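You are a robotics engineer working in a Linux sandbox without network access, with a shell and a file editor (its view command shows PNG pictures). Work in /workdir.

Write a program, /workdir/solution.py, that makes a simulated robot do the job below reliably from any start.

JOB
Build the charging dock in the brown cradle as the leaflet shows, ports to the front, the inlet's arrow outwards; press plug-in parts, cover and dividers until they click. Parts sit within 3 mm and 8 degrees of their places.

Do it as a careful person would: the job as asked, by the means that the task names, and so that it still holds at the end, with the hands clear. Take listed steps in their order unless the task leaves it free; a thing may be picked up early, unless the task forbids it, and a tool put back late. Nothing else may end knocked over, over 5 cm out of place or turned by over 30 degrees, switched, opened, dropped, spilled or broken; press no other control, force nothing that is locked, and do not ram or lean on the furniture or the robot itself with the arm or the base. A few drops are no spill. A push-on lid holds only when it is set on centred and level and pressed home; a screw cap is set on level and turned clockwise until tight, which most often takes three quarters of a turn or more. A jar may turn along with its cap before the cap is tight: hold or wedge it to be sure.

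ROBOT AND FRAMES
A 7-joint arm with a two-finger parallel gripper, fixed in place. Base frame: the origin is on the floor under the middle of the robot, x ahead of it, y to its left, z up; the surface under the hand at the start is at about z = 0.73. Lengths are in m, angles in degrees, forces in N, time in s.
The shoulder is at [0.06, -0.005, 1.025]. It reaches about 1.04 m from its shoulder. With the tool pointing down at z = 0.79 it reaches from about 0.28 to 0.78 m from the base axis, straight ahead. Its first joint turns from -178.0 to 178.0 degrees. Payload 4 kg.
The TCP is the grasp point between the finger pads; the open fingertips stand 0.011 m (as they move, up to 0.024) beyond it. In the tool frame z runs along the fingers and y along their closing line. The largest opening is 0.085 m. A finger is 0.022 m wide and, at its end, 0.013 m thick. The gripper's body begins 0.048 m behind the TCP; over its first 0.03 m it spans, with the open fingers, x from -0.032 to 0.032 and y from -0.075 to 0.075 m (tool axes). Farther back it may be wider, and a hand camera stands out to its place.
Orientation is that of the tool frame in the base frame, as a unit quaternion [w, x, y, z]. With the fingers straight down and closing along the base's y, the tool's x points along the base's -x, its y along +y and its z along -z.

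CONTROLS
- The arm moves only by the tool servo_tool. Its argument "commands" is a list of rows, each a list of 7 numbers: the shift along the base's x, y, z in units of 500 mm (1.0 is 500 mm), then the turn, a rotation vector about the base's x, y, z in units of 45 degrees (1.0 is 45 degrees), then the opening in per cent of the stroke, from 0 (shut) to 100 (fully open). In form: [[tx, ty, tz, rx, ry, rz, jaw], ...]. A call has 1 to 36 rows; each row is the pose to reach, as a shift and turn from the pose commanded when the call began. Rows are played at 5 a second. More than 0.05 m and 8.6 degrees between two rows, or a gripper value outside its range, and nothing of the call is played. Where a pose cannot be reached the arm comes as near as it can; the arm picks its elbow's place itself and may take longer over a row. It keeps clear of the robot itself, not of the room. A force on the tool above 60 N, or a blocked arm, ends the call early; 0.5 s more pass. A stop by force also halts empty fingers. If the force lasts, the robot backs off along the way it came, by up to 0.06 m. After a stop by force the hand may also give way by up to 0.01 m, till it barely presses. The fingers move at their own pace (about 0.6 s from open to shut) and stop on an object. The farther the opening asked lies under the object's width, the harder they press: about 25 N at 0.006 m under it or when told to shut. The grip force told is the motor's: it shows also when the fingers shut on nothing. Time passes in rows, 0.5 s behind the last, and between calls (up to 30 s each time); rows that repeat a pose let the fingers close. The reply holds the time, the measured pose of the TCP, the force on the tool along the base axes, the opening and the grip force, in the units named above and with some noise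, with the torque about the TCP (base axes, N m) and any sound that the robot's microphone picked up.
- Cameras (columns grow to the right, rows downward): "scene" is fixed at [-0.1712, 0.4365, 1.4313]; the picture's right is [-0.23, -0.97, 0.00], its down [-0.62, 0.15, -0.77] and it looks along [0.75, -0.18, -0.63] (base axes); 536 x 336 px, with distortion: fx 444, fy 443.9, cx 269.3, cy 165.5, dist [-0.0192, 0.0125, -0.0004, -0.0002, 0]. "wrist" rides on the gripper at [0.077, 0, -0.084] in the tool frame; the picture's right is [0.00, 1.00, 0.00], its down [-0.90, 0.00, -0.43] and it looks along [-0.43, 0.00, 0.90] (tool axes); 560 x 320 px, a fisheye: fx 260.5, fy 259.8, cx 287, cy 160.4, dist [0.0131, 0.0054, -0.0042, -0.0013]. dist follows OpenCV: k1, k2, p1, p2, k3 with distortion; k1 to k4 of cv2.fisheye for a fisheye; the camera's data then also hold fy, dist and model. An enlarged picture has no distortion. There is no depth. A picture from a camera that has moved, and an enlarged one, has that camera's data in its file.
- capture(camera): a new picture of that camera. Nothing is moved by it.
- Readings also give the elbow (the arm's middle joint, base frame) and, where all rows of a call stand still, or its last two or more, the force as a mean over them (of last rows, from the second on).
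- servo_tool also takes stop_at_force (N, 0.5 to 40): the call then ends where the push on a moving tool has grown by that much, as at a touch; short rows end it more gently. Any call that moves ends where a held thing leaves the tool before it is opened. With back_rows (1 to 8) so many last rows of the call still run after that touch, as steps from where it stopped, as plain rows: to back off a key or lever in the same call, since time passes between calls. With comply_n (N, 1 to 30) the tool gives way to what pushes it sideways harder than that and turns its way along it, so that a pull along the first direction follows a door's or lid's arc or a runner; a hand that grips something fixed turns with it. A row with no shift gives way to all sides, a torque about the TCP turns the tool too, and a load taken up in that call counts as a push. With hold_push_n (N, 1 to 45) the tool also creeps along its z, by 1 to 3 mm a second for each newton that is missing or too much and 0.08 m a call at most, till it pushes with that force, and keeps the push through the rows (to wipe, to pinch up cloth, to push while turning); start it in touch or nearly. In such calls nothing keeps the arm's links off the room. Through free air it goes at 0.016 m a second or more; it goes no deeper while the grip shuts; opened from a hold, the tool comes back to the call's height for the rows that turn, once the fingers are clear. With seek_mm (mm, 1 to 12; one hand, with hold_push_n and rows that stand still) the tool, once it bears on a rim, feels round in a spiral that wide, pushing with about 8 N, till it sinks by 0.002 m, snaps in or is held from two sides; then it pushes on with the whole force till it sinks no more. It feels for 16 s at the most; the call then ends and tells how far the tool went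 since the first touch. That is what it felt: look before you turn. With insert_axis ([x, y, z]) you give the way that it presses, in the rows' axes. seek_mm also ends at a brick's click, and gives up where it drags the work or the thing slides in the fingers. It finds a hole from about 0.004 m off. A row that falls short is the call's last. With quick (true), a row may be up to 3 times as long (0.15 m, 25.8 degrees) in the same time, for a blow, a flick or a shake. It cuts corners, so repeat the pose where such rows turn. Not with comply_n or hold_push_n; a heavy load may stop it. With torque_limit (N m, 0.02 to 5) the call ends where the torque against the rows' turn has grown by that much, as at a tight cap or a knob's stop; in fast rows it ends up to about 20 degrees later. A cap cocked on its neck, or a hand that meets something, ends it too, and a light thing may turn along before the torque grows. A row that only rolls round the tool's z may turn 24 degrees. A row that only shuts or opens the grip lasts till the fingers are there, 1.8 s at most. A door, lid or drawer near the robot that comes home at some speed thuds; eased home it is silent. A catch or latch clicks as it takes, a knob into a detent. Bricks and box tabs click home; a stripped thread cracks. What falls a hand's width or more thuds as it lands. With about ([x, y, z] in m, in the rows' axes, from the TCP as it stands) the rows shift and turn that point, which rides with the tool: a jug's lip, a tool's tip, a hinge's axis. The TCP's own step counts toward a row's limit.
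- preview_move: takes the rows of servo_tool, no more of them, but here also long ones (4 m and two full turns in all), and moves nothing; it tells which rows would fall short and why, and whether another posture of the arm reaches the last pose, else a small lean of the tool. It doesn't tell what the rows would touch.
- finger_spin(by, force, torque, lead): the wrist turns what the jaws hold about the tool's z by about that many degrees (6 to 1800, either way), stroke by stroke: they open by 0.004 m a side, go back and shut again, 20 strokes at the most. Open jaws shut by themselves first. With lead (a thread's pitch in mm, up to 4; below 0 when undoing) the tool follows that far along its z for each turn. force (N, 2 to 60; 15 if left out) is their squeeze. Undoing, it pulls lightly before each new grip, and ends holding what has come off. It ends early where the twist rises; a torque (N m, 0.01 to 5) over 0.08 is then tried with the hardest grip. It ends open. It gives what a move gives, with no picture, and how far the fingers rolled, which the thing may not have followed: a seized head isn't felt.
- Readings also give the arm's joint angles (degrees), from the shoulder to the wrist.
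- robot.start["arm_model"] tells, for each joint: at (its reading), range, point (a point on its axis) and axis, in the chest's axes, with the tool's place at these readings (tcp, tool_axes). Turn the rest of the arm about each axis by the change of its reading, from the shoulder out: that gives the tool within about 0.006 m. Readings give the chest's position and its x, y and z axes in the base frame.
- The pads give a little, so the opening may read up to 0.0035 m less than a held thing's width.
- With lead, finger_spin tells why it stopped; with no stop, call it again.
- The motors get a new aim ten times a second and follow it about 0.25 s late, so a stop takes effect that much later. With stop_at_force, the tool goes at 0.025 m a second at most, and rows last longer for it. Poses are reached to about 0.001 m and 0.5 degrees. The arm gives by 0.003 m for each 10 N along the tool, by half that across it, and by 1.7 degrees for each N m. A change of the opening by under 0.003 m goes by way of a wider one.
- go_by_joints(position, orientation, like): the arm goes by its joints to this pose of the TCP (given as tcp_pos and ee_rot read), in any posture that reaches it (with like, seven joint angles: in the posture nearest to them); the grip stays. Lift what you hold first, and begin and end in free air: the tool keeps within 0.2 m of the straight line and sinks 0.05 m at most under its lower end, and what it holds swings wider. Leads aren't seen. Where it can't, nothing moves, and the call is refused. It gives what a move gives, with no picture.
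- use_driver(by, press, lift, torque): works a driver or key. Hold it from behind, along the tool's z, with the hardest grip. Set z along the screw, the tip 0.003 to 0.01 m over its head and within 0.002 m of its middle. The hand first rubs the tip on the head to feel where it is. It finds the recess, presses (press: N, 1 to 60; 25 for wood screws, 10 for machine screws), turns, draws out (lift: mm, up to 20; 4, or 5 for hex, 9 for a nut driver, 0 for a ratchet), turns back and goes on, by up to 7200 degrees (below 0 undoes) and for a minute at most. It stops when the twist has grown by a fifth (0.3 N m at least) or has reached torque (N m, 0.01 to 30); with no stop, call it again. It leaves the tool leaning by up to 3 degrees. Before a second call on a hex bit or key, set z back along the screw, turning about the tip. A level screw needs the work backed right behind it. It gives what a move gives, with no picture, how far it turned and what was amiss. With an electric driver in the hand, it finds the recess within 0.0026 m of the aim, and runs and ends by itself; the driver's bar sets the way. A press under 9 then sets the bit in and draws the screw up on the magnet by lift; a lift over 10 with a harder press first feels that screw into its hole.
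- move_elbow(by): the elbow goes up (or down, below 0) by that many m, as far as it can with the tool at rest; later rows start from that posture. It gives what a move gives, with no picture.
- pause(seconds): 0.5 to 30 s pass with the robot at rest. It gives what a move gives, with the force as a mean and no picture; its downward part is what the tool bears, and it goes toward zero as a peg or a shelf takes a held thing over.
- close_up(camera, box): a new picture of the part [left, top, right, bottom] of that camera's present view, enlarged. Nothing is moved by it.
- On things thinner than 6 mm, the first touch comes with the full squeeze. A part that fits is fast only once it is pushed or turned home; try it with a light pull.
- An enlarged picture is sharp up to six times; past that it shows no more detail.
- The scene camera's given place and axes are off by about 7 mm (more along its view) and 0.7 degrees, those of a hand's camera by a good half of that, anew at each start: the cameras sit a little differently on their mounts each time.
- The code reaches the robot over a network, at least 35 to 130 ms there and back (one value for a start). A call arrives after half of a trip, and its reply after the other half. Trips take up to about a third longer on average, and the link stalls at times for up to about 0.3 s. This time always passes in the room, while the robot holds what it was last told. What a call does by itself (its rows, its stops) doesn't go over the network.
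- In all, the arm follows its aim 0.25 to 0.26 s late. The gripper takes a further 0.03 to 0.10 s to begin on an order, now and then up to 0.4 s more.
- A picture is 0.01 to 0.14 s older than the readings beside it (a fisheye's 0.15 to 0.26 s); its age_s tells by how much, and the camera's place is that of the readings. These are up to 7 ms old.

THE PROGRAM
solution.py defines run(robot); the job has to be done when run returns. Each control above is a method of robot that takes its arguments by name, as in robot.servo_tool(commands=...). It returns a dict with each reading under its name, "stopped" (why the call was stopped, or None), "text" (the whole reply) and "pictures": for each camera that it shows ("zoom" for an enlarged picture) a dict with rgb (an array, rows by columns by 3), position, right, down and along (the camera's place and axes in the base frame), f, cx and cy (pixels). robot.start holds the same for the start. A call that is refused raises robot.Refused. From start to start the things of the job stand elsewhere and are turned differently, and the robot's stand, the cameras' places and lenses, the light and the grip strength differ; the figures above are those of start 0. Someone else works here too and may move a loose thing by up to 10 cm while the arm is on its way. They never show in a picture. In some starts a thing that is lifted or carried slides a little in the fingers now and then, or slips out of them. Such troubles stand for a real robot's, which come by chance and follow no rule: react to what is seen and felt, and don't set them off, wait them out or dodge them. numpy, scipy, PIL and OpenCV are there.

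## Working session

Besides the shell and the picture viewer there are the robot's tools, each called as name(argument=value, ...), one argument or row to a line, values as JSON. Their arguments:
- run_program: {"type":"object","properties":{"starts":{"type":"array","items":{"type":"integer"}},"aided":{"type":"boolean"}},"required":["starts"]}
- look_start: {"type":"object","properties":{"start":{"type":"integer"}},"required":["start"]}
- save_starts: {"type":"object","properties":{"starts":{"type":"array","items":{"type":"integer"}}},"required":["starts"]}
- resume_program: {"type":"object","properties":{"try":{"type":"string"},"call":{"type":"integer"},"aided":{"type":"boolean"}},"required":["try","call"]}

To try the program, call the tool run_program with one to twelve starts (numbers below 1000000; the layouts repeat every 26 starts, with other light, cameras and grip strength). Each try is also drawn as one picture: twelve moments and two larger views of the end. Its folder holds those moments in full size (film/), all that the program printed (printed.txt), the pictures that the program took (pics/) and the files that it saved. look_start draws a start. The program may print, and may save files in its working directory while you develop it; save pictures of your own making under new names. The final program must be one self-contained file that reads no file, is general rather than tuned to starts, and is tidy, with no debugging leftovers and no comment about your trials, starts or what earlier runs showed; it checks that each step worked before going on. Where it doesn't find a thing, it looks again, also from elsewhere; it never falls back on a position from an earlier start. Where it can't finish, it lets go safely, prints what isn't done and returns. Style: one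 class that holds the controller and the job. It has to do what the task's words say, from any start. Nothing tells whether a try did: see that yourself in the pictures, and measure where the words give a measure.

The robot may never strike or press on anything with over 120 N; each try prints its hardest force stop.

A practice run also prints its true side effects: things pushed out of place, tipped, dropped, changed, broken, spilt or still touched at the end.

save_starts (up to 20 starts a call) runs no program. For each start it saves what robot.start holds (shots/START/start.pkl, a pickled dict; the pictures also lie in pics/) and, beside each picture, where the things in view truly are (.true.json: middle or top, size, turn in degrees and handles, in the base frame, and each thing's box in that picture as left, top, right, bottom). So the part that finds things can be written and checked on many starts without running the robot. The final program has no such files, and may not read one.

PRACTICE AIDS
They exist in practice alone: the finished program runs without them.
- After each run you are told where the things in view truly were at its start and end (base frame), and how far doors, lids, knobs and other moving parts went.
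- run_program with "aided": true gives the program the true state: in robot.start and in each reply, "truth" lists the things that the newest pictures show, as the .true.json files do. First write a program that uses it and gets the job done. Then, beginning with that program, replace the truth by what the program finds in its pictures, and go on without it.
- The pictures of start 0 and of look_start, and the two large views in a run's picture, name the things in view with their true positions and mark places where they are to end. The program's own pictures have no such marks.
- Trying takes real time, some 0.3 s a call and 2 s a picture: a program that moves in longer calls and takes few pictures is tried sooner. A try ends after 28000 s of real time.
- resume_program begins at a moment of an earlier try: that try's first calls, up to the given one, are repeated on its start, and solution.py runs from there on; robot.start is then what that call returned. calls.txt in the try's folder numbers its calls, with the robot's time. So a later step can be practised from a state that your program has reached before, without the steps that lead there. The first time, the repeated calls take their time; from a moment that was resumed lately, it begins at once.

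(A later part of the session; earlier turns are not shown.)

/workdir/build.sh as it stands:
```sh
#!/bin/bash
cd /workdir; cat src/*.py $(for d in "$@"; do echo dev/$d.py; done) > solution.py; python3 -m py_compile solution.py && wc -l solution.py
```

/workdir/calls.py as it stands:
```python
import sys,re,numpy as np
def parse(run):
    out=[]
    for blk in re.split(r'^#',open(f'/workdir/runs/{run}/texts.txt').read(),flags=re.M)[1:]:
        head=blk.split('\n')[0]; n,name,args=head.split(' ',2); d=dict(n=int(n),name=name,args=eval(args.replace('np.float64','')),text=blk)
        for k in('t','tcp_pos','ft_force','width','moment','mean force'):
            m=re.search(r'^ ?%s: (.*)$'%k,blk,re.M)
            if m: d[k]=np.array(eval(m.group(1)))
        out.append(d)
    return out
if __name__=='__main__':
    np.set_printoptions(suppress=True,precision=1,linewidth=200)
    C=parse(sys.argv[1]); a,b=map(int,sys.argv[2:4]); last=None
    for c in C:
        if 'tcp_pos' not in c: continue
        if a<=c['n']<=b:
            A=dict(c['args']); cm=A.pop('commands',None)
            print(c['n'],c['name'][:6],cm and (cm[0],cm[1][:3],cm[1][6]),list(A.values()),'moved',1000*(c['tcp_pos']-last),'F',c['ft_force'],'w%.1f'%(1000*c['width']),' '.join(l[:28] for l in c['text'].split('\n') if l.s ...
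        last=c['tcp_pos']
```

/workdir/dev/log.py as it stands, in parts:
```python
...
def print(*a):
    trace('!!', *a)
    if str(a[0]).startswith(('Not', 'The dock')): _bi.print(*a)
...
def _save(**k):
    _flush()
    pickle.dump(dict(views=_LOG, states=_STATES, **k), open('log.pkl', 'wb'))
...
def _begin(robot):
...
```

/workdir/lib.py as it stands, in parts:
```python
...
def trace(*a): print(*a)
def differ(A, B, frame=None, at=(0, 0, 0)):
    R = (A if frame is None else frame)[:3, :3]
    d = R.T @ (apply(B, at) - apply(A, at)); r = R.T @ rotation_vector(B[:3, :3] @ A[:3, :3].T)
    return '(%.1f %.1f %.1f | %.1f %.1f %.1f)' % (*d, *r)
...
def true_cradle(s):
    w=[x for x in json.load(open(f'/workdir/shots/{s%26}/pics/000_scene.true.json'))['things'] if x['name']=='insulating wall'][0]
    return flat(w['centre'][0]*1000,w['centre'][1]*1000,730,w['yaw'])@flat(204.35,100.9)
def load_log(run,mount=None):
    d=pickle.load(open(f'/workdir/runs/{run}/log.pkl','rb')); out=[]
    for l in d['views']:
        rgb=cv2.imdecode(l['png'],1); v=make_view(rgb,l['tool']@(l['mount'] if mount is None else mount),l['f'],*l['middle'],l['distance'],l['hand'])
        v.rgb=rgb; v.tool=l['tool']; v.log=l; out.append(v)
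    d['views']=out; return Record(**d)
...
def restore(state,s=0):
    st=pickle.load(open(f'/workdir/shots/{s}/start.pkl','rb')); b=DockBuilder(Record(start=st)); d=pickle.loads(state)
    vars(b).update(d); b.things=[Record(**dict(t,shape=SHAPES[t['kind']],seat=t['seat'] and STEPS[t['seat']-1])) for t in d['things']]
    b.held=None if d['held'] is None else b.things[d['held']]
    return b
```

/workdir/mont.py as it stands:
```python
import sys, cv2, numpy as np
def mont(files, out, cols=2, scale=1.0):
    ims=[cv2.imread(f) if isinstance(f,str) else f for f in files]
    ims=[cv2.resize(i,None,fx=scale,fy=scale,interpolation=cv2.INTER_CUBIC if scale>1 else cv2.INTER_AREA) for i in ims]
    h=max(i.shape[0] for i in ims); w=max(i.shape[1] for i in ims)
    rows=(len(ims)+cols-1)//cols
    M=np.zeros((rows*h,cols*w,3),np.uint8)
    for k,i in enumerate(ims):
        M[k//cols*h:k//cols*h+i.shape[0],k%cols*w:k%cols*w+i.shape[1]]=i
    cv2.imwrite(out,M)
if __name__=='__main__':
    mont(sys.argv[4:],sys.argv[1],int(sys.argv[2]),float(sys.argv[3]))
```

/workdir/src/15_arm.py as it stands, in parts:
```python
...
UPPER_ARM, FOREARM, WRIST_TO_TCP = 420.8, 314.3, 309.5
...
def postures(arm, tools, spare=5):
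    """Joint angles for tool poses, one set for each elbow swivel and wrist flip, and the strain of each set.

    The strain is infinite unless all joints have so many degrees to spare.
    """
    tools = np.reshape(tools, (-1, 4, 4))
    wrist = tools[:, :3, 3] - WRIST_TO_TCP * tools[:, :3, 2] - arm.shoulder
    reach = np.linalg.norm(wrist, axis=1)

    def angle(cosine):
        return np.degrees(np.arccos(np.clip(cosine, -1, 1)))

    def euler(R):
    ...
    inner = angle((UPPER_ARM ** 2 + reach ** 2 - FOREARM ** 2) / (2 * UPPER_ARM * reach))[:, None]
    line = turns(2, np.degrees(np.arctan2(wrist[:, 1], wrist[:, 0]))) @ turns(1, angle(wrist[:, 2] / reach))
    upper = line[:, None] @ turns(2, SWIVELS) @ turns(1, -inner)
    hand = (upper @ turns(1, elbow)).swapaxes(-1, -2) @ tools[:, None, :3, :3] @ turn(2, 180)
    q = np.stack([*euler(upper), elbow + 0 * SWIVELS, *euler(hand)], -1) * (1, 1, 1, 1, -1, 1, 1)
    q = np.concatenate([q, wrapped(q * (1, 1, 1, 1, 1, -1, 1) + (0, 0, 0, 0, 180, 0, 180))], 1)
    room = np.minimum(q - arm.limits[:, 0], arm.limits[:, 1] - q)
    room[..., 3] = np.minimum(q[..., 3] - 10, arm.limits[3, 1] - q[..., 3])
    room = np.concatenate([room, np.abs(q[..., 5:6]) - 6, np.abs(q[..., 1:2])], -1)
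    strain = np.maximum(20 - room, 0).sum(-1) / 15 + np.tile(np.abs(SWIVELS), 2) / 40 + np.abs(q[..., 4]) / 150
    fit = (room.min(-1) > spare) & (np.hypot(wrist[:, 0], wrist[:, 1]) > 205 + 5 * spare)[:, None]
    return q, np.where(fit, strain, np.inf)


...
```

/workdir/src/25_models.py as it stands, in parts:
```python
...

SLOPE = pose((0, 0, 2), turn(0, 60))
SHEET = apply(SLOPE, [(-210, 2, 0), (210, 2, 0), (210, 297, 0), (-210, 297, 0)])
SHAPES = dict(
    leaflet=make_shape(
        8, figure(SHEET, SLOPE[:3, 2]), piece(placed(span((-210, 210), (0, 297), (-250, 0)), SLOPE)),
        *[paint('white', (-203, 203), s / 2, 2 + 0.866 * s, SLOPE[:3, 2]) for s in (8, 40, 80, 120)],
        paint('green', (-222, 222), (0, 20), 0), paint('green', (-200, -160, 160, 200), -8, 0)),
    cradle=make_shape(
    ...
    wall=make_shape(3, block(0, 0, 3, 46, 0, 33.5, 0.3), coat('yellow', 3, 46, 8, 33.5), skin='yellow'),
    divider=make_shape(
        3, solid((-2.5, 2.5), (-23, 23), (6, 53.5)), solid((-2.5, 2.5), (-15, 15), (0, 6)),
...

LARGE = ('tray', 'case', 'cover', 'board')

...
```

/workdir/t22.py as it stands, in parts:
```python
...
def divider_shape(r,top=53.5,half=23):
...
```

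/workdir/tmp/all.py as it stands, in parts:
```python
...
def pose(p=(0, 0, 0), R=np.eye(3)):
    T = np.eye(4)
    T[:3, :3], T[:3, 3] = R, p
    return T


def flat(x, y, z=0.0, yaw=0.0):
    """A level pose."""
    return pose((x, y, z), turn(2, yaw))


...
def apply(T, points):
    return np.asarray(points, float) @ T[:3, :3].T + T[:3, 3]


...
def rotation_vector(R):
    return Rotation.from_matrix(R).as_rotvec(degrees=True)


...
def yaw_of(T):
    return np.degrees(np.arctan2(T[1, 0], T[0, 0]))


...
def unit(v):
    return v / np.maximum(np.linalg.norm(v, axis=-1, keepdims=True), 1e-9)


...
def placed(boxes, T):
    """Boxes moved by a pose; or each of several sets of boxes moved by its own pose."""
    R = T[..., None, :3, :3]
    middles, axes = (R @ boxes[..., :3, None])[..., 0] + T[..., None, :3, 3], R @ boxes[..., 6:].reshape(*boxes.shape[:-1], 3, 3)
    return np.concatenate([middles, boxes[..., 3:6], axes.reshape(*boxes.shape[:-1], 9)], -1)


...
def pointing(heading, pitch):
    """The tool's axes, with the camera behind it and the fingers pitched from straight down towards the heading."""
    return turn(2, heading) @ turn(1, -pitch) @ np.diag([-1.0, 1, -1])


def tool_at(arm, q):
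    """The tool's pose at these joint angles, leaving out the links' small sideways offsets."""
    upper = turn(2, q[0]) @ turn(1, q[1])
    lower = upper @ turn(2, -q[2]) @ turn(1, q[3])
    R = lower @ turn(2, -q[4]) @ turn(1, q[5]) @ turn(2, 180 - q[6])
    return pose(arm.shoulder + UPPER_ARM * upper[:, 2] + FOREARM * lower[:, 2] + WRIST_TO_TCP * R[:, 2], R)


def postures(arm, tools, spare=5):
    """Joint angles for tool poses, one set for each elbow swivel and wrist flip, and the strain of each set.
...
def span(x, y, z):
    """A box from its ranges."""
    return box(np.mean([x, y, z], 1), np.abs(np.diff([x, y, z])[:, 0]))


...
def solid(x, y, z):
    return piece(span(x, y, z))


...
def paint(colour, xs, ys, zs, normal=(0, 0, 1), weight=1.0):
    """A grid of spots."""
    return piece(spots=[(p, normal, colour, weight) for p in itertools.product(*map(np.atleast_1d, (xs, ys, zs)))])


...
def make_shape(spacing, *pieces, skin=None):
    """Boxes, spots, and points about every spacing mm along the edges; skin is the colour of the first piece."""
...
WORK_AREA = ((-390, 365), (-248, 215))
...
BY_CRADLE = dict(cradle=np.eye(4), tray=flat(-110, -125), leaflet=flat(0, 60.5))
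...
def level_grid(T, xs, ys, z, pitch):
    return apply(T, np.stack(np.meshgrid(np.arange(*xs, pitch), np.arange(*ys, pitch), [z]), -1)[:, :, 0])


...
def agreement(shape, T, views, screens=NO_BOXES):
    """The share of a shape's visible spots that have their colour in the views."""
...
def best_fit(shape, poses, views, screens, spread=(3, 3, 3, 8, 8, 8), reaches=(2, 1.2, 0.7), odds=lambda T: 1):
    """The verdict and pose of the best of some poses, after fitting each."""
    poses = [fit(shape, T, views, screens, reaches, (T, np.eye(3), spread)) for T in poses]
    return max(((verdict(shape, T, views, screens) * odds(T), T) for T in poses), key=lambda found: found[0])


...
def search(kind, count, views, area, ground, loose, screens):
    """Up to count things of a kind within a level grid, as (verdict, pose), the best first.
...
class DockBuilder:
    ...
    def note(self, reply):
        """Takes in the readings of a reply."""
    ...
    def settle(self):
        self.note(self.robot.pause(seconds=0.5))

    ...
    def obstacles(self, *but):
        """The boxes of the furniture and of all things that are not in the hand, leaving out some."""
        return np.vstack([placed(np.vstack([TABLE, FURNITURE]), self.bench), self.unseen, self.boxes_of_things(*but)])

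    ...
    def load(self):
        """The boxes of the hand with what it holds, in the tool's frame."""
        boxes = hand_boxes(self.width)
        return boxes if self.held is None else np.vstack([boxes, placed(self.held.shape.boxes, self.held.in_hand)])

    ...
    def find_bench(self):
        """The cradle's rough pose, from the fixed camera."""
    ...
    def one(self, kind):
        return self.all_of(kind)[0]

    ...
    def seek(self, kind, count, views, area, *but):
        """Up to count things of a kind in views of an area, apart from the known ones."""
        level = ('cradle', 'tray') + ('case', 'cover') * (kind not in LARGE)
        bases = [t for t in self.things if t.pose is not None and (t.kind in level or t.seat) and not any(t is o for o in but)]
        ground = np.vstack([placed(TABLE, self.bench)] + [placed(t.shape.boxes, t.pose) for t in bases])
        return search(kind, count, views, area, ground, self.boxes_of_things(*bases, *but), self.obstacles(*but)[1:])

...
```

View /workdir/runs/014_start5/film.png

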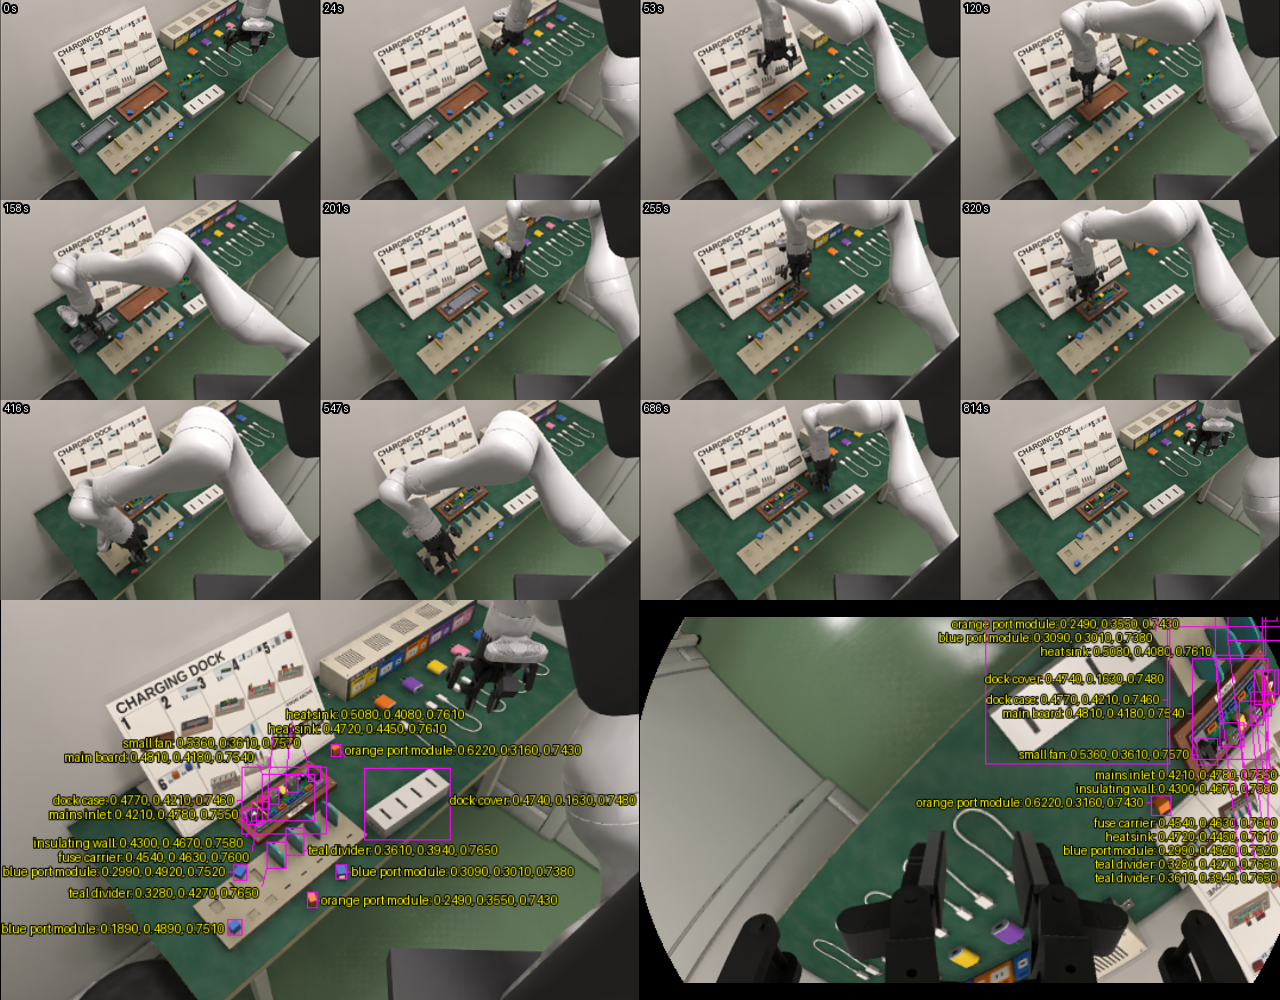

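```bash
cd /workdir && cat > t23.py <<'E'
from lib import *
import calls,re
def J(c): return np.array(eval(re.search(r'joint angles: (.*)',c['text']).group(1)))
def TT(c):
    w,x,y,z=eval(re.search(r'ee_rot: (.*)',c['text']).group(1)); return pose(1000*c['tcp_pos'],Rotation.from_quat([x,y,z,w]).as_matrix())
arm=Record(shoulder=np.array([60,-5,1025.]),limits=np.array([[-175.0, 175.0], [-126.0, 126.0], [-175.0, 175.0], [2.0, 145.0], [-175.0, 175.0], [-117.0, 117.0], [-175.0, 175.0]]))
def dev(q0,q1):
    P=np.array([tool_at(arm,q0+s*(q1-q0))[:3,3] for s in np.linspace(0,1,30)]); d=unit(P[-1]-P[0]); L=np.linalg.norm(P[-1]-P[0])
    t=np.clip((P-P[0])@d,0,L); return np.linalg.norm(P-P[0]-t[:,None]*d,axis=1).max(), min(P[0,2],P[-1,2])-P[:,2].min()
allw=[]
for run in ('014_start0','014_start2','014_start3','014_start5'):
    C=[c for c in calls.parse(run) if 'tcp_pos' in c and 'joint angles' in c['text']]
    ok=[dev(J(a),J(b)) for a,b in zip(C,C[1:]) if b['name']=='go_by_joints']
    print(run,len(ok),'max dev, sink',np.sort(np.array(ok),0)[-4:].T.round())
    for a,b in zip(C,C[1:]):
        if b['name']=='go_by_joints' and np.abs(J(b)-b['args']['like']).max()>12: print('  other posture',b['n'],J(b),np.round(b['args']['like']))
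        if b['name']=='servo_tool' and np.abs(J(b)-J(a)).max()>25: print('  servo jump',b['n'],J(a),J(b),(TT(a)@flat(0,0,-309.5))[:3,3].round())
    tr=open(f'runs/{run}/trace.txt').read()
    for t in sorted(set(int(x) for x in re.findall(r'(\d+) !! The arm refused',tr)))[:4]:
        i=[k for k,c in enumerate(C) if round(float(c['t']))==t or abs(c['t']-t)<0.56][-1]; k=i+1
        while k+1<len(C) and C[k+1]['name']=='go_by_joints': k+=1
        q,st=postures(arm,[TT(C[k])],0); cost=st[0]+np.abs(q[0]-J(C[i])).max(1)/150
        print(' t',t,'from',J(C[i]),'to',J(C[k]),k-i)
        for c in np.argsort(cost)[:3]: print('     ',q[0,c].round(),np.round(dev(J(C[i]),q[0,c])))
E
python3 t23.py
```

```text
014_start0 268 max dev, sink [[116. 140. 217. 219.]
 [ 16.  17.  37.  37.]]
 t 830 from [ 36.8  26.   -7.2 112.2  54.  -78.6  -8. ] to [ 49.6  64.9 -12.6  50.4   5.2  94.8 -13.9] 2
      [55. 65. -0. 49. -5. 96. -9.] [278.  19.]
      [ 50.  65. -13.  49.   5.  96. -14.] [264.  19.]
      [ 59.  65.  13.  49. -14.  96.  -3.] [293.  19.]
014_start2 233 max dev, sink [[123. 140. 242. 279.]
 [ 67. 106. 107. 141.]]
 t 537 from [  10.3   63.3    1.4   17.8   -9.3   86.  -149.5] to [  55.    57.1    1.2   61.9  -12.6   49.5 -137.2] 4
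      [  55.   58.   -0.   61.  -11.   50. -139.] [74.  0.]
      [  49.   58.  -14.   61.    5.   50. -148.] [71.  0.]
      [  61.   58.   14.   61.  -26.   52. -130.] [73.  0.]
 t 1587 from [ 36.8  50.1  -7.6 112.5  53.5 -53.7  -6.6] to [  28.7   35.9   19.1  123.2 -102.1   25.9  -53.7] 4
      [ 30.  37.  20. 122.  78. -26. 125.] [33.  1.]
      [ 43.  41.  39. 122.  79. -39. 120.] [42.  8.]
      [  30.   37.   20.  122. -102.   26.  -55.] [113.  50.]
 t 1590 from [ 36.9  44.1  -7.2 112.3  53.9 -59.8  -7.1] to [  28.7   35.9   19.1  123.2 -102.1   25.9  -53.7] 3
      [ 30.  37.  20. 122.  78. -26. 125.] [45.  0.]
      [ 43.  41.  39. 122.  79. -39. 120.] [53.  0.]
      [  30.   37.   20.  122. -102.   26.  -55.] [135.  35.]
014_start3 185 max dev, sink [[ 65.  79. 136. 208.]
 [  9.   9.  38.  89.]]
 t 992 from [ 27.3  25.4  -8.1 120.6  58.9 -83.4  -1. ] to [ 43.5  57.3 -13.9  68.1   6.9  85.4 -11.8] 2
      [50. 57. -0. 67. -3. 86. -5.] [265.  24.]
      [ 44.  57. -14.  67.   7.  86. -12.] [252.  25.]
      [ 57.  57.  14.  67. -13.  87.   3.] [280.  24.]
 t 1167 from [ 28.1  25.   -6.5 120.1  60.5 -83.6  -2.7] to [ 56.2  56.5  12.7  68.6 -11.2  86.2   2.5] 2
      [51. 57. -0. 67. -3. 86. -5.] [270.  23.]
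      [ 44.  57. -14.  67.   7.  86. -12.] [256.  24.]
      [ 57.  57.  14.  67. -13.  87.   3.] [284.  23.]
014_start5 83 max dev, sink [[ 83. 143. 201. 220.]
 [  8.  14.  58.  86.]]
  other posture 60 [ 70.5  40.2  -0.1  82.9   0.1  57.1 -63.7] [86. 37.  0. 92.  0. 51.  4.]
  servo jump 364 [110.5  74.8   0.3 129.2 -61.4 -85.6 -22.1] [163.6  99.8  57.2 132.6 -30.1 -20.7 -84.6] [-37. 261. 847.]
 t 639 from [ 61.8  25.8  41.8 129.5 112.2 -40.7 -68.4] to [ 25.9  52.3  18.3  76.  149.7 -64.8 -42.6] 2
      [ 17.  52.  -0.  75. -15.  61. 126.] [151.   8.]
      [  9.  53. -15.  75.  -2.  60. 117.] [124.  12.]
      [ 25.  53.  15.  75. 152. -64. -45.] [33.  0.]
 t 694 from [27.5 37.1 -0.8 61.1  5.1 96.2 15.3] to [ 27.3  25.3  -1.1  60.8   5.3 108.5  15.3] 1
      [ 29.  26.  -0.  60.   5. 109.  15.] [3. 0.]
      [ 40.  27.  21.  60.  -3. 109.  22.] [3. 0.]
      [ 17.  27. -21.  60.  12. 110.   8.] [3. 0.]
 t 698 from [ 27.3  25.3  -1.1  60.8   5.3 108.5  15.3] to [110.7  69.7   0.1 131.8 -62.1 -84.8 -19.4] 3
      [111.  69.   0. 131. -62. -84. -18.] [165.  95.]
      [120.  70.  11. 131. -63. -74. -24.] [145. 109.]
      [101.  70. -11. 131. -61. -95. -13.] [184.  85.]
 t 729 from [162.8  97.2  58.9 134.4 -27.4 -21.9 -84.4] to [162.9  97.3  58.9 134.3 -27.5 -21.8 -84.4] 1
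      [115.  71.   0. 132. -66. -84. -22.] [77. 76.]
      [125.  72.  11. 132. -66. -73. -27.] [56. 54.]
      [106.  72. -11. 132. -65. -95. -17.] [102.  99.]
```

```bash
cd /workdir && cat > dev/probe.py <<'E'

def run(robot):
    b = _begin(robot)
    b.bench = b.find_bench()
    b.unseen = placed(span(*WORK_AREA, (0, 65)), b.bench)
    b.one('leaflet').pose = b.bench @ BY_CRADLE['leaflet']
    shots = []
    def go(T, flip=None):
        q, st = postures(b.arm, [T], 0)
        c = (st[0] + np.abs(q[0] - b.joints).max(1) / 150).argmin()
        q0, q1 = b.joints, q[0, c]
        n = int(np.abs(q1 - q0).max() / 50) + 1
        for i in range(1, n + 1):
            qq = q0 + i / n * (q1 - q0); U = T if i == n else tool_at(b.arm, qq)
            x, y, z, w = Rotation.from_matrix(U[:3, :3]).as_quat().tolist()
            b.note(b.robot.go_by_joints(position=(U[:3, 3] / 1000).tolist(), orientation=[w, x, y, z], like=qq.tolist()))
        b.aim = b.tool
    for p, h, pitch in (((450, 0, 1000), 0, -22), ((420, 150, 950), 30, -20), ((200, 450, 980), 80, -20), ((50, 480, 980), 90, -20), ((350, -300, 980), -40, -20)):
        try:
            go(pose(p, pointing(h + 180, -pitch - 10 + 15)))
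            b.settle()
            shots.append(b.robot.capture(camera='wrist')['pictures']['wrist'])
            trace(p, b.joints)
        except Exception as e:
            trace(p, repr(e))
    pickle.dump(shots, open('shots.pkl', 'wb'))
    go(b.home)
    for az in (0, 25, 50, 75, 100):
        for rel in (0, -45):
            R = pointing(az + rel, 75)
            def at(r, z): return pose(np.array([r * np.cos(np.radians(az)), r * np.sin(np.radians(az)), z]) + 309.5 * R[:, 2], R)
            Ts = [at(450, 950), at(450, 845)] + [at(r, 845) for r in range(400, 160, -10)]
            rows = [[*((T[:3, 3] - b.aim[:3, 3]) / 500).tolist(), *(rotation_vector(T[:3, :3] @ b.aim[:3, :3].T) / 45).tolist(), 100] for T in Ts]
            try:
                trace(az, rel, b.robot.preview_move(commands=rows)['text'])
            except Exception as e:
                trace(az, rel, repr(e))
    _save()
E
./build.sh log probe
```

```text
1762 solution.py
```

run_program(
  starts=[5],
)

```text
start 5: the program ran to its end; ended at 42 s after 34 calls; force stops 0; side effects: none; picture: runs/018_start5/film.png
truly, at the start (base frame, m): dock case middle [0.31, 0.588, 0.738], turned -43.0 degrees; main board middle [0.609, 0.209, 0.739], turned -54.0 degrees; mains inlet middle [0.291, 0.531, 0.743], turned -135.0 degrees; insulating wall middle [0.262, 0.494, 0.751], turned -45.0 degrees; small fan middle [0.507, 0.247, 0.745], turned 111.0 degrees; fuse carrier middle [0.163, 0.426, 0.742], turned -69.0 degrees; heat sink middle [0.207, 0.383, 0.743], turned -131.0 degrees; heat sink middle [0.338, 0.641, 0.743], turned 35.0 degrees; blue port module middle [0.409, 0.464, 0.746], turned -177.0 degrees; orange port module middle [0.249, 0.355, 0.743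], turned 20.0 degrees; blue port module middle [0.309, 0.301, 0.738], turned 98.0 degrees; blue port module middle [0.361, 0.261, 0.738], turned 78.0 degrees; orange port module middle [0.622, 0.316, 0.743], turned 125.0 degrees; dock cover middle [0.474, 0.163, 0.748], turned 130.0 degrees; teal divider middle [0.328, 0.427, 0.765], turned -45.0 degrees; teal divider middle [0.361, 0.394, 0.765], turned -45.0 degrees
truly, at the end (base frame, m): dock case middle [0.31, 0.588, 0.738], turned -43.0 degrees; main board middle [0.609, 0.209, 0.739], turned -54.0 degrees; mains inlet middle [0.291, 0.531, 0.743], turned -135.0 degrees; insulating wall middle [0.262, 0.494, 0.751], turned -45.0 degrees; small fan middle [0.507, 0.247, 0.745], turned 111.0 degrees; fuse carrier middle [0.163, 0.426, 0.742], turned -69.0 degrees; heat sink middle [0.207, 0.383, 0.743], turned -131.0 degrees; heat sink middle [0.338, 0.641, 0.743], turned 35.0 degrees; blue port module middle [0.409, 0.464, 0.746], turned -177.0 degrees; orange port module middle [0.249, 0.355, 0.743], turned 20.0 degrees; blue port module middle [0.309, 0.301, 0.738], turned 98.0 degrees; blue port module middle [0.361, 0.261, 0.738], turned 78.0 degrees; orange port module middle [0.622, 0.316, 0.743], turned 125.0 degrees; dock cover middle [0.474, 0.163, 0.748], turned 130.0 degrees; teal divider middle [0.328, 0.427, 0.765], turned -45.0 degrees; teal divider middle [0.361, 0.394, 0.765], turned -45.0 degrees
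```

```bash
cd /workdir && cut -c1-420 runs/018_start5/trace.txt | head -60; python3 -c "
from lib import *
s=pickle.load(open('runs/018_start5/shots.pkl','rb'))
import numpy as np
ims=[p['rgb'][:,:,::-1] for p in s]
while len(ims)%2: ims.append(ims[0]*0)
cv2.imwrite('tmp/a.png',np.vstack([np.hstack(ims[i:i+2]) for i in range(0,len(ims),2)]))"
```

```text
  11 (450, 0, 1000) [-1.1 33.6 -1.7 75.   0.8 98.3 -0.3]
  15 (420, 150, 950) [23.8 34.6 -0.9 82.   2.8 88.4  4.7]
  19 (200, 450, 980) [ 73.   44.3  -2.7  57.8   4.  102.8   4.6]
  22 (50, 480, 980) [ 90.2  45.8  -1.5  54.9   0.5 104.3  -1.5]
  32 (350, -300, 980) [-43.3  36.3   2.5  72.8   0.9  95.6   5.5]
  42 0 0 would fall short: row 21, 22, 23, 24, 25, 26 (row 21: joint 4, 6 at its end (1 is at the shoulder); short by 0.011 m and 0.0 degrees; no clear posture reaches the last pose from here; it does with the tool turned by [-8.0, 0.0, -29.0] degrees about the base axes)
  42 0 -45 would fall short: row 22, 23, 24, 25, 26 (row 22: joint 4, 6 at its end (1 is at the shoulder); short by 0.011 m and 0.0 degrees; no clear posture reaches the last pose from here; it does with the tool turned by [-3.0, 3.0, -14.0] degrees about the base axes)
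  42 25 0 would fall short: row 22, 23, 24, 25, 26 (row 22: joint 4, 6 at its end (1 is at the shoulder); short by 0.011 m and 0.0 degrees; no clear posture reaches the last pose from here; it does with the tool turned by [-3.0, -2.0, -14.0] degrees about the base axes)
  42 25 -45 would fall short: row 22, 23, 24, 25, 26 (row 22: joint 4, 6 at its end (1 is at the shoulder); short by 0.005 m and 0.0 degrees; no clear posture reaches the last pose from here; it does with the tool turned by [-4.0, 1.0, -14.0] degrees about the base axes)
  42 50 0 would fall short: row 24, 25, 26 (row 24: joint 4, 6 at its end (1 is at the shoulder); short by 0.01 m and 0.0 degrees; no clear posture reaches the last pose from here; it does with the tool turned by [-2.0, -3.0, -14.0] degrees about the base axes)
  42 50 -45 would fall short: row 25, 26 (row 25: joint 4, 6 at its end (1 is at the shoulder); short by 0.011 m and 0.0 degrees; no clear posture reaches the last pose from here; it does with the tool turned by [-4.0, 0.0, -14.0] degrees about the base axes)
  42 75 0 every row is in reach
  42 75 -45 would fall short: row 25, 26 (row 25: the arm would meet the robot's body; short by 0.005 m and 0.0 degrees; no clear posture reaches the last pose from here; it does with the tool turned by [-3.0, -2.0, -14.0] degrees about the base axes)
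  42 100 0 would fall short: row 19, 20, 21, 22, 23, 24, 25, 26 (row 19: the arm would meet the robot's body; short by 0.009 m and 0.0 degrees; no clear posture reaches the last pose from here; it does with the tool turned by [-11.0, 1.0, 10.0] degrees about the base axes)
  42 100 -45 would fall short: row 19, 20, 21, 22, 23, 24, 25, 26 (row 19: the arm would meet the robot's body; short by 0.012 m and 0.0 degrees; no clear posture reaches the last pose from here; it does with the tool turned by [-4.0, -6.0, -29.0] degrees about the base axes)
```

View /workdir/tmp/a.png

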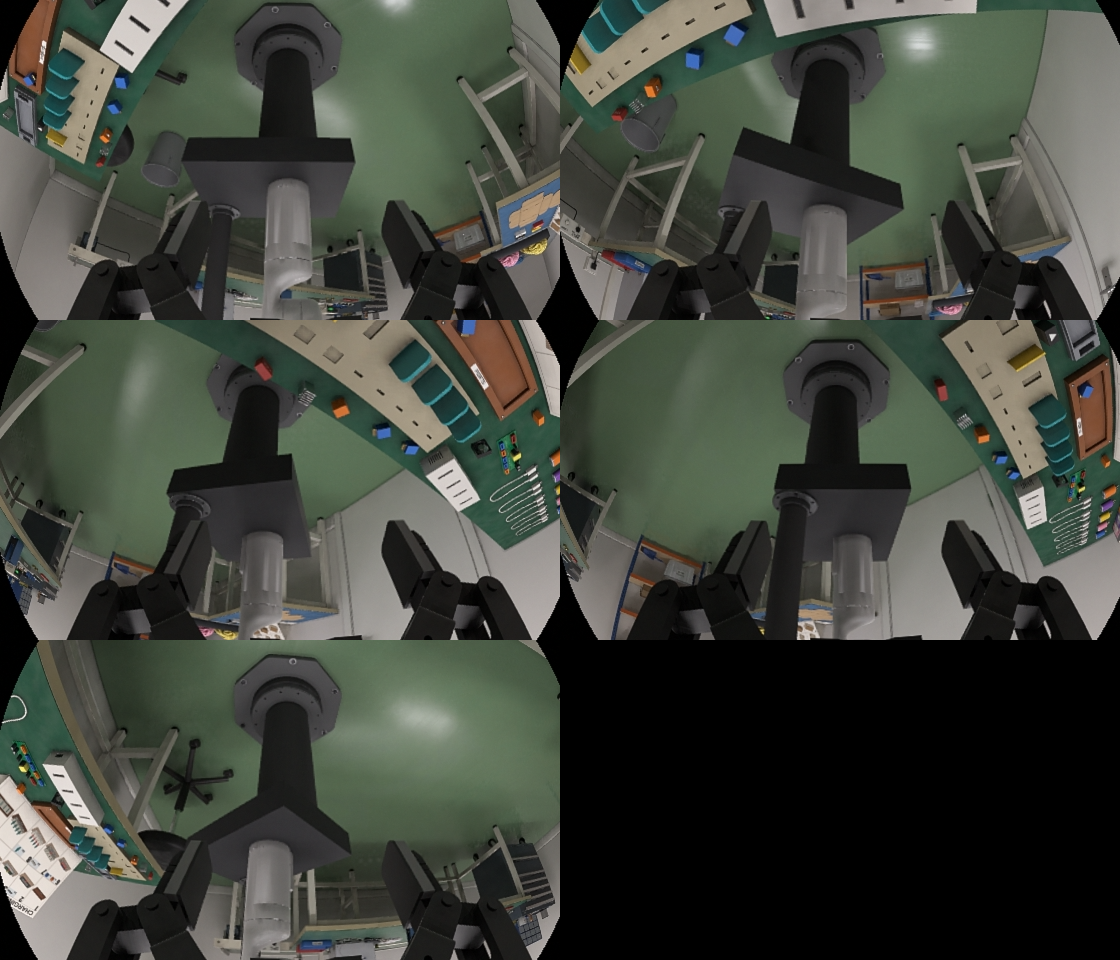

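```bash
cd /workdir && grep -h "SLID\|left the tool\|slipped" runs/01[1-4]*/trace.txt | cut -c1-200; python3 - <<'E'
import pickle,numpy as np
from lib import true_cradle, yaw_of
for s in range(20):
    st=pickle.load(open(f'shots/{s}/start.pkl','rb')); T=true_cradle(s)
    print(s,np.round(st['pictures']['scene']['position'],2),T[:2,3].round(),round(yaw_of(T)),end=' | ' if s%2==0 else '\n')
E
grep -h " hold " runs/014*/trace.txt | awk '{$1="";print}' | cut -c1-120 | head -80
```

```text
1390   #645 servo at False F 1 w 0.0 the held thing left the tool; the commanded pose is now the measured o 
1395 !! The blue has slipped out.
 120   #60 go_by at False F 1 w 0.2 the held thing left the tool; the commanded pose is now the measured o 
 126 !! Trouble: the arm was stopped on its way: the held thing left the tool; the commanded pose is now the measured one
 126 !! The blue has slipped out.
0 [-0.17  0.44  1.43] [619. 350.] -45 | 1 [0.69 0.73 1.4 ] [ 633. -124.] -135
2 [-0.47  0.64  1.56] [619. 350.] -45 | 3 [-0.08  0.48  1.47] [619. 279.] -45
4 [ 0.59 -0.3   1.51] [548. 420.] -45 | 5 [-0.15  0.33  1.58] [478. 421.] -45
6 [-0.35  0.64  1.49] [407. 562.] -45 | 7 [-0.3   0.26  1.45] [317. 631.] 1
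8 [ 0.63 -0.61  1.36] [690. 208.] -45 | 9 [-0.06  0.45  1.5 ] [632. 336.] -45
10 [-0.23  0.5   1.45] [548. 420.] -45 | 11 [ 0.52 -0.23  1.4 ] [407. 562.] -45
12 [ 0.63 -0.52  1.5 ] [690. 208.] -45 | 13 [-0.43  0.64  1.42] [336. 562.] -45
14 [ 0.58 -0.55  1.84] [548. 350.] -45 | 15 [ 0.83 -0.45  1.57] [707. 202.] -45
16 [ 0.57 -0.62  1.36] [690. 208.] -45 | 17 [ 0.33 -0.5   1.58] [692.   1.] -89
18 [1.03 0.07 1.36] [377. 638.] -1 | 19 [ 0.63 -0.28  1.62] [619. 350.] -45
 hold case 0.77 -> 0.84 (-1.0 0.1 0.3 | 0.1 -0.0 -0.1) view 19 true [-1. -0. -0.2] tilt 0
 hold board 0.63 -> 0.77 (0.2 0.1 0.3 | -0.4 -0.1 0.4) view 24 true [0.3 0. 0.4] tilt 0
 hold fan 0.65 -> 0.68 (-0.4 -0.0 -0.1 | 0.1 1.5 -0.0) view 29 true [ 0. -0.2 0.3] tilt 1
 hold wall 0.62 -> 0.68 (-0.4 0.1 -0.1 | 0.1 -0.0 0.2) view 34 true [-0.5 -0.2 0.4] tilt 0
 hold inlet 0.60 -> 0.56 (0.1 0.0 -0.1 | -0.1 -2.6 0.1) view 39 true [-0.2 -0.3 0.1] tilt 0
 hold sink 0.87 -> 0.89 (0.2 0.1 0.0 | 0.0 0.5 0.0) view 44 true [ 0.2 -0.1 1.2] tilt 0
 hold sink 0.71 -> 0.88 (0.0 0.0 -0.2 | -0.0 0.5 0.0) view 49 true [-0.6 0.1 0.8] tilt 0
 hold fuse 0.45 -> 0.51 (0.6 -0.0 0.6 | -0.0 3.6 0.0) view 54 true [-0.2 0.1 0.7] tilt 0
 hold blue 0.61 -> 0.68 (-0.1 0.0 -0.2 | 0.0 -0.8 -0.0) view 59 true [0.4 0.1 0.4] tilt 1
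 hold orange 0.65 -> 0.71 (0.2 0.1 0.1 | -0.0 0.2 0.1) view 65 true [0.6 0.4 0.4] tilt 0
 hold blue 0.32 -> 0.79 (0.4 -0.1 0.5 | 0.2 -0.5 -0.3) view 73 true [ 1.5 -0.5 0.2] tilt 1
 hold blue 0.47 -> 0.69 (-0.4 0.1 -0.2 | -0.1 0.4 0.1) view 77 true [ 0.1 0.3 -0.1] tilt 1
 hold blue 0.55 -> 0.76 (-0.4 0.1 0.1 | -0.1 -0.7 0.1) view 85 true [-0.2 0. -0.1] tilt 1
 hold blue 0.67 -> 0.64 (-0.1 0.0 -0.0 | -0.1 1.5 0.1) view 89 true [0.3 0.2 0.6] tilt 1
 hold orange 0.59 -> 0.69 (-0.1 0.3 0.2 | -0.0 2.4 0.3) view 94 true [-0.2 0.5 0.2] tilt 1
 hold cover 0.67 -> 0.86 (-0.4 0.1 0.6 | -0.0 -0.2 0.2) view 99 true [-0.5 0.3 0.4] tilt 0
 hold fuse 0.16 -> 0.60 (-0.8 0.0 -0.3 | 0.0 2.0 -0.0) view 42 true [-0.7 0.2 -0.4] tilt 1
 hold case 0.69 -> 0.87 (0.3 0.2 -0.5 | 0.0 -0.1 -0.1) view 49 true [-0.3 -0.2 -0.3] tilt 0
 hold board 0.71 -> 0.83 (-0.0 0.1 -0.2 | -0.3 -0.6 0.2) view 57 true [-0.5 0. -0.4] tilt 1
 hold fan 0.54 -> 0.67 (-0.1 0.2 0.2 | -0.1 1.2 0.3) view 62 true [ 0.6 -0. -0.5] tilt 2
 hold wall 0.57 -> 0.60 (-0.2 -0.0 -0.1 | 0.1 0.9 -0.0) view 67 true [-0.6 -0.4 -0.8] tilt 0
 hold inlet 0.62 -> 0.74 (-0.2 0.0 0.1 | -0.1 0.2 0.1) view 72 true [-0.4 -0. 0.2] tilt 0
 hold sink 0.41 -> 0.88 (-0.1 0.1 -0.5 | -0.2 0.5 0.2) view 77 true [-0.7 0.4 0.8] tilt 1
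 hold sink 0.41 -> 0.84 (-0.0 -0.2 -0.4 | 0.4 0.9 -0.4) view 82 true [-0.6 0.1 0.7] tilt 1
 hold fuse 0.63 -> 0.58 (-0.1 0.0 -0.0 | -0.0 3.0 0.0) view 87 true [-0.1 -0.6 -0.4] tilt 1
 hold blue 0.72 -> 0.79 (0.1 0.0 0.0 | 0.1 -0.7 -0.1) view 98 true [-0.2 -0.3 -0.1] tilt 0
 hold blue 0.33 -> 0.77 (0.3 -0.0 0.4 | 0.0 -0.2 -0.0) view 108 true [0.5 0.1 0. ] tilt 0
 hold blue 0.73 -> 0.78 (0.0 0.1 0.1 | -0.0 -0.9 0.0) view 132 true [ 1. -0. -0.3] tilt 0
 hold orange 0.58 -> 0.76 (-0.1 -0.0 -0.0 | -0.0 0.8 0.0) view 159 true [-0.1 -0.3 0.2] tilt 1
 hold fuse 0.49 -> 0.63 (0.1 0.1 0.3 | -0.0 2.2 0.1) view 16 true [ 0.3 -0.4 0.6] tilt 1
 hold case 0.84 -> 0.88 (-0.1 0.1 0.1 | -0.4 -0.2 0.0) view 20 true [-0.2 0.1 0.5] tilt 0
 hold board 0.53 -> 0.73 (0.8 0.1 -0.0 | -0.3 1.6 0.5) view 25 true [ 1. 0.3 -0.1] tilt 0
 hold fan 0.64 -> 0.73 (-0.3 -0.1 -0.2 | 0.1 1.4 -0.1) view 33 true [ 0.3 -0.1 -0.5] tilt 1
 hold wall 0.66 -> 0.62 (-0.2 0.1 -0.0 | 0.3 -0.5 0.3) view 38 true [ 0.7 0.3 -0.7] tilt 0
 hold inlet 0.72 -> 0.54 (0.3 0.1 -0.1 | -0.0 -2.1 0.1) view 43 true [-0.2 0.4 0.6] tilt 0
 hold sink 0.43 -> 0.89 (0.7 0.1 -0.2 | 0.0 0.2 -0.0) view 48 true [ 0.1 -0.1 -0.2] tilt 0
 hold sink 0.52 -> 0.81 (0.1 0.0 -0.5 | 0.1 0.7 -0.1) view 53 true [-0.5 -0.2 0.1] tilt 0
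 hold fuse 0.48 -> 0.57 (0.0 -0.0 0.2 | 0.0 2.0 -0.0) view 58 true [-0.1 -0.3 0.1] tilt 0
 hold blue 0.47 -> 0.78 (0.1 0.1 0.4 | -0.1 -0.6 0.1) view 66 true [-0. -0.2 0.3] tilt 1
 hold blue 0.60 -> 0.69 (0.2 -0.1 0.4 | 0.1 1.4 -0.1) view 70 true [0.5 0.2 0.4] tilt 1
 hold orange 0.64 -> 0.72 (-0.1 0.1 -0.1 | -0.0 -0.0 0.1) view 76 true [-0.1 -0.2 0.3] tilt 0
 hold blue 0.38 -> 0.80 (0.2 0.1 0.3 | -0.1 -0.6 0.0) view 84 true [ 0.4 0.4 -0.2] tilt 1
 hold blue 0.72 -> 0.67 (0.0 -0.2 0.2 | 0.0 2.4 -0.1) view 88 true [ 0.7 -0.4 0.2] tilt 2
 hold blue 0.33 -> 0.77 (0.5 0.1 0.2 | -0.1 -0.1 0.1) view 96 true [ 1. -0.2 -0.2] tilt 1
 hold blue 0.52 -> 0.69 (0.4 0.2 0.2 | -0.1 1.9 0.2) view 100 true [ 1. 0.4 -0.6] tilt 1
 hold orange 0.67 -> 0.68 (-0.0 0.0 -0.0 | -0.0 0.1 0.0) view 105 true [0. 0.2 0.7] tilt 0
 hold orange 0.66 -> 0.74 (0.0 0.0 0.1 | 0.0 2.1 -0.0) view 109 true [ 0.4 0.3 -0.3] tilt 0
 hold cover 0.44 -> 0.87 (0.5 0.1 -0.3 | 0.0 -0.5 0.2) view 114 true [ 0.8 -0. -0.3] tilt 0
 hold case 0.69 -> 0.88 (0.4 0.2 -0.1 | -0.1 -0.1 -0.1) view 19 true [ 0.4 0.1 -0.5] tilt 0
 hold board 0.78 -> 0.83 (0.5 0.2 -1.0 | -0.3 0.0 -0.1) view 24 true [ 0.3 -0.4 -0.4] tilt 0
 hold fan 0.54 -> 0.69 (-0.4 0.0 0.1 | 0.3 1.2 -0.0) view 29 true [-0.8 0.3 0.1] tilt 1
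 hold wall 0.60 -> 0.71 (-0.5 0.1 -0.2 | -0.4 -0.5 -0.2) view 34 true [-0.4 -0.7 0.1] tilt 0
 hold inlet 0.72 -> 0.55 (0.4 -0.1 -0.2 | -0.1 -1.9 -0.1) view 41 true [ 0.5 0.1 -0.1] tilt 0
 hold sink 0.38 -> 0.85 (-0.1 0.1 -0.5 | -0.1 1.2 0.2) view 46 true [-0.2 0.1 -0.2] tilt 1
 hold sink 0.79 -> 0.81 (0.3 0.0 -0.3 | 0.0 0.5 -0.0) view 51 true [0.2 0.3 0.4] tilt 0
 hold fuse 0.47 -> 0.65 (0.1 -0.0 0.1 | 0.0 1.9 -0.0) view 56 true [ 0. -0.4 -0.2] tilt 1
 hold blue 0.20 -> 0.73 (0.3 -0.0 0.6 | 0.0 0.5 -0.1) view 64 true [-0.4 -0.3 1.5] tilt 1
```

```bash
cd /workdir && python3 - <<'E'
import re
def sub(f,a,b):
    s=open(f).read(); assert s.count(a)==1,(f,a,s.count(a)); open(f,'w').write(s.replace(a,b))
f='src/25_models.py'
s=open(f).read(); i=s.index("    divider=make_shape("); j=s.index("LARGE = (")
s=s[:i]+"    divider=divider_shape())\n\n"+s[j:]
s=s.replace("SLOPE = pose(",'''def divider_shape():
    """A plate with round upper corners and a tab below; only its rim shows its colour well."""
    arc = [(11 + 12 * np.cos(a), 42 + 12 * np.sin(a)) for a in np.radians(np.linspace(0, 90, 5))]
    line, plate = [(23, 6), *arc, *[(-y, z) for y, z in arc[::-1]], (-23, 6)], solid((-2.5, 2.5), (-23, 23), (6, 47))
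    for a, b in zip(line, line[1:] + line[:1]):
        out = unit(np.array([0, b[1] - a[1], a[0] - b[0]]))
        plate.edges += [(np.array([2.5 * s, *a]), np.array([2.5 * s, *b]), np.array([s, 0.0, 0]), out, 0.0) for s in SIDES]
        plate.spots += [((0, *np.mean([a, b], 0)), out, 'teal', 1.0)] * (min(a[1], b[1]) > 30)
    return make_shape(3, plate, solid((-2.5, 2.5), (-17, 17), (6, 54)), solid((-2.5, 2.5), (-15, 15), (0, 6)),
                      *[paint(colour, 2.5 * s, (-14, 0, 14), (16, 30, 44), (s, 0, 0), weight)
                        for s in SIDES for colour, weight in (('beige', -0.2), ('teal', 0.15))])


SLOPE = pose(''',1)
open(f,'w').write(s)
f='src/15_arm.py'
sub(f,'''    room = np.concatenate([room, np.abs(q[..., 5:6]) - 6, np.abs(q[..., 1:2])], -1)
''','''    ahead = np.tile(np.minimum(UPPER_ARM * upper[..., 0, 2], wrist[:, :1]), 2) + arm.shoulder[0]
    room = np.concatenate([room, np.abs(q[..., 5:6]) - 6, np.abs(q[..., 1:2]), 5 + ahead[..., None] / 4], -1)
''')
sub(f,'''    The strain is infinite unless all joints have so many degrees to spare.
''','''    The strain is infinite unless all joints have so many degrees to spare and the arm stays ahead of the camera's mast.
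''')
E
python3 - <<'E'
import os; os.chdir('/workdir')
from lib import *
d=load_log('014_start0'); sh=SHAPES['divider']
for p in [(101,102),(153,154),(158,159),(155,),(160,)]:
    vs=[d.views[n] for n in p]; v=vs[-1]; b=restore(v.log['state'],0)
    t=[t for t in b.things if t.pose is not None and t.kind=='divider' and np.linalg.norm(apply(t.pose,sh.middle)-v.log['point'])<25][0]
    sc,U=best_fit(sh,[t.pose],vs,b.obstacles(t)[1:]); print(p,'%.2f'%sc,differ(t.pose,U),differ(b.one('tray').pose,U), '%.2f'%agreement(sh,U,vs))
    if len(p)>1:
        area = level_grid(flat(*t.pose[:2,3], b.bench[2, 3]), *[(-38,38)] * 2, 0, 2)
        print('   seek',[('%.2f'%s,differ(U,T)) for s,T in b.seek('divider',1,vs,area,t)])
E
cat sim.py | head -60
```

```text
from t8 import *
def world(s):
    st=pickle.load(open(f'shots/{s}/start.pkl','rb')); b=DockBuilder(Record(start=st))
    if os.path.exists(f'tmp/things{s}.pkl'):
        th=pickle.load(open(f'tmp/things{s}.pkl','rb')); base={t.kind:t.pose for t in th if t.kind in BY_CRADLE}
    else: base={k:true_cradle(s)@T for k,T in BY_CRADLE.items()}; th=[]
    b.bench=base['cradle']
    def add(k,T): [t for t in b.all_of(k) if t.pose is None][0].pose=T
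    b.add=add
    for k in BY_CRADLE: b.add(k,base[k])
    for x in STANDS[:5]: b.add(x.kind,base['tray']@x.pose)
    for x in truth(s):
        if x['kind'] in('wall','divider'): continue
        sh=SHAPES[x['kind']]; c=np.array(x['centre'])*1000; T=pose(c,turn(2,x['yaw'])@turn(0,x['tilt']))@pose(-sh.middle)
        for t in th:
            if t.kind==x['kind'] and np.linalg.norm(apply(t.pose,sh.middle)-c)<1.5 and x['tilt']>2: T=t.pose
        b.add(x['kind'],T)
    return b
def do(b,th,goals,o):
    for n in range(5):
        t0=time.time(); m=b.next_move(th,goals)
        if m is None: o.append('%s:NONE@%s'%(th.kind,apply(inverse(b.bench),th.pose[:3,3]).round())); th.pose=goals[0].pose if goals else None; return
        final=any(m.place is x for x in goals); tl=lambda T:np.degrees(np.arccos(-(T@m.grip)[2,2])); c=m.cost-m.place.rest
        if not final or c>5: o.append('%s>%s(%.0f%s w%.0f t%.0f/%.0f m%.0f/%.0f %.0fs)'%(th.kind,m.place.seat.host if m.place.seat else 'table',c,' ROUGH'*m.rough,m.width,tl(th.pose),tl(m.place.pose),*m.margins,time.time()-t0))
        th.pose=m.place.pose
        if final or not goals: return
    o.append('LOOP')
if __name__=='__main__':
  for s in map(int,sys.argv[1:]):
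    b=world(s); o=[]
    for step in STEPS:
        goals=b.places_for([step],step.kind,step.kind in EITHER_WAY)
        if step.kind=='case':
            for t in b.things[3:]:
                if t.pose is not None and t.kind!='case' and gap(placed(t.shape.boxes,t.pose),placed(box((0,0,20),(200,70,30)),b.bench))<0: do(b,t,[],o)
        c=[t for t in b.all_of(step.kind) if not t.seat and t.pose is not None]
        if not c: continue
        do(b,c[0],goals,o); c[0].seat=step
    print(s,' '.join(o),flush=True)Traceback (most recent call last):
  File "<stdin>", line 2, in <module>
  File "/workdir/lib.py", line 3, in <module>
    exec(compile(open('/workdir/tmp/all.py').read(),'/workdir/tmp/all.py','exec'))
    ~~~~^^^^^^^^^^^^^^^^^^^^^^^^^^^^^^^^^^^^^^^^^^^^^^^^^^^^^^^^^^^^^^^^^^^^^^^^^^
  File "/workdir/tmp/all.py", line 420, in <module>
    divider=divider_shape())
            ~~~~~~~~~~~~~^^
  File "/workdir/tmp/all.py", line 354, in divider_shape
    plate.spots += [((0, *np.mean([a, b], 0)), out, 'teal', 1.0)] * (min(a[1], b[1]) > 30)
                   ~~~~~~~~~~~~~~~~~~~~~~~~~~~~~~~~~~~~~~~~~~~~~~~^~~~~~~~~~~~~~~~~~~~~~~~
TypeError: can't multiply sequence by non-int of type 'numpy.bool'
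```

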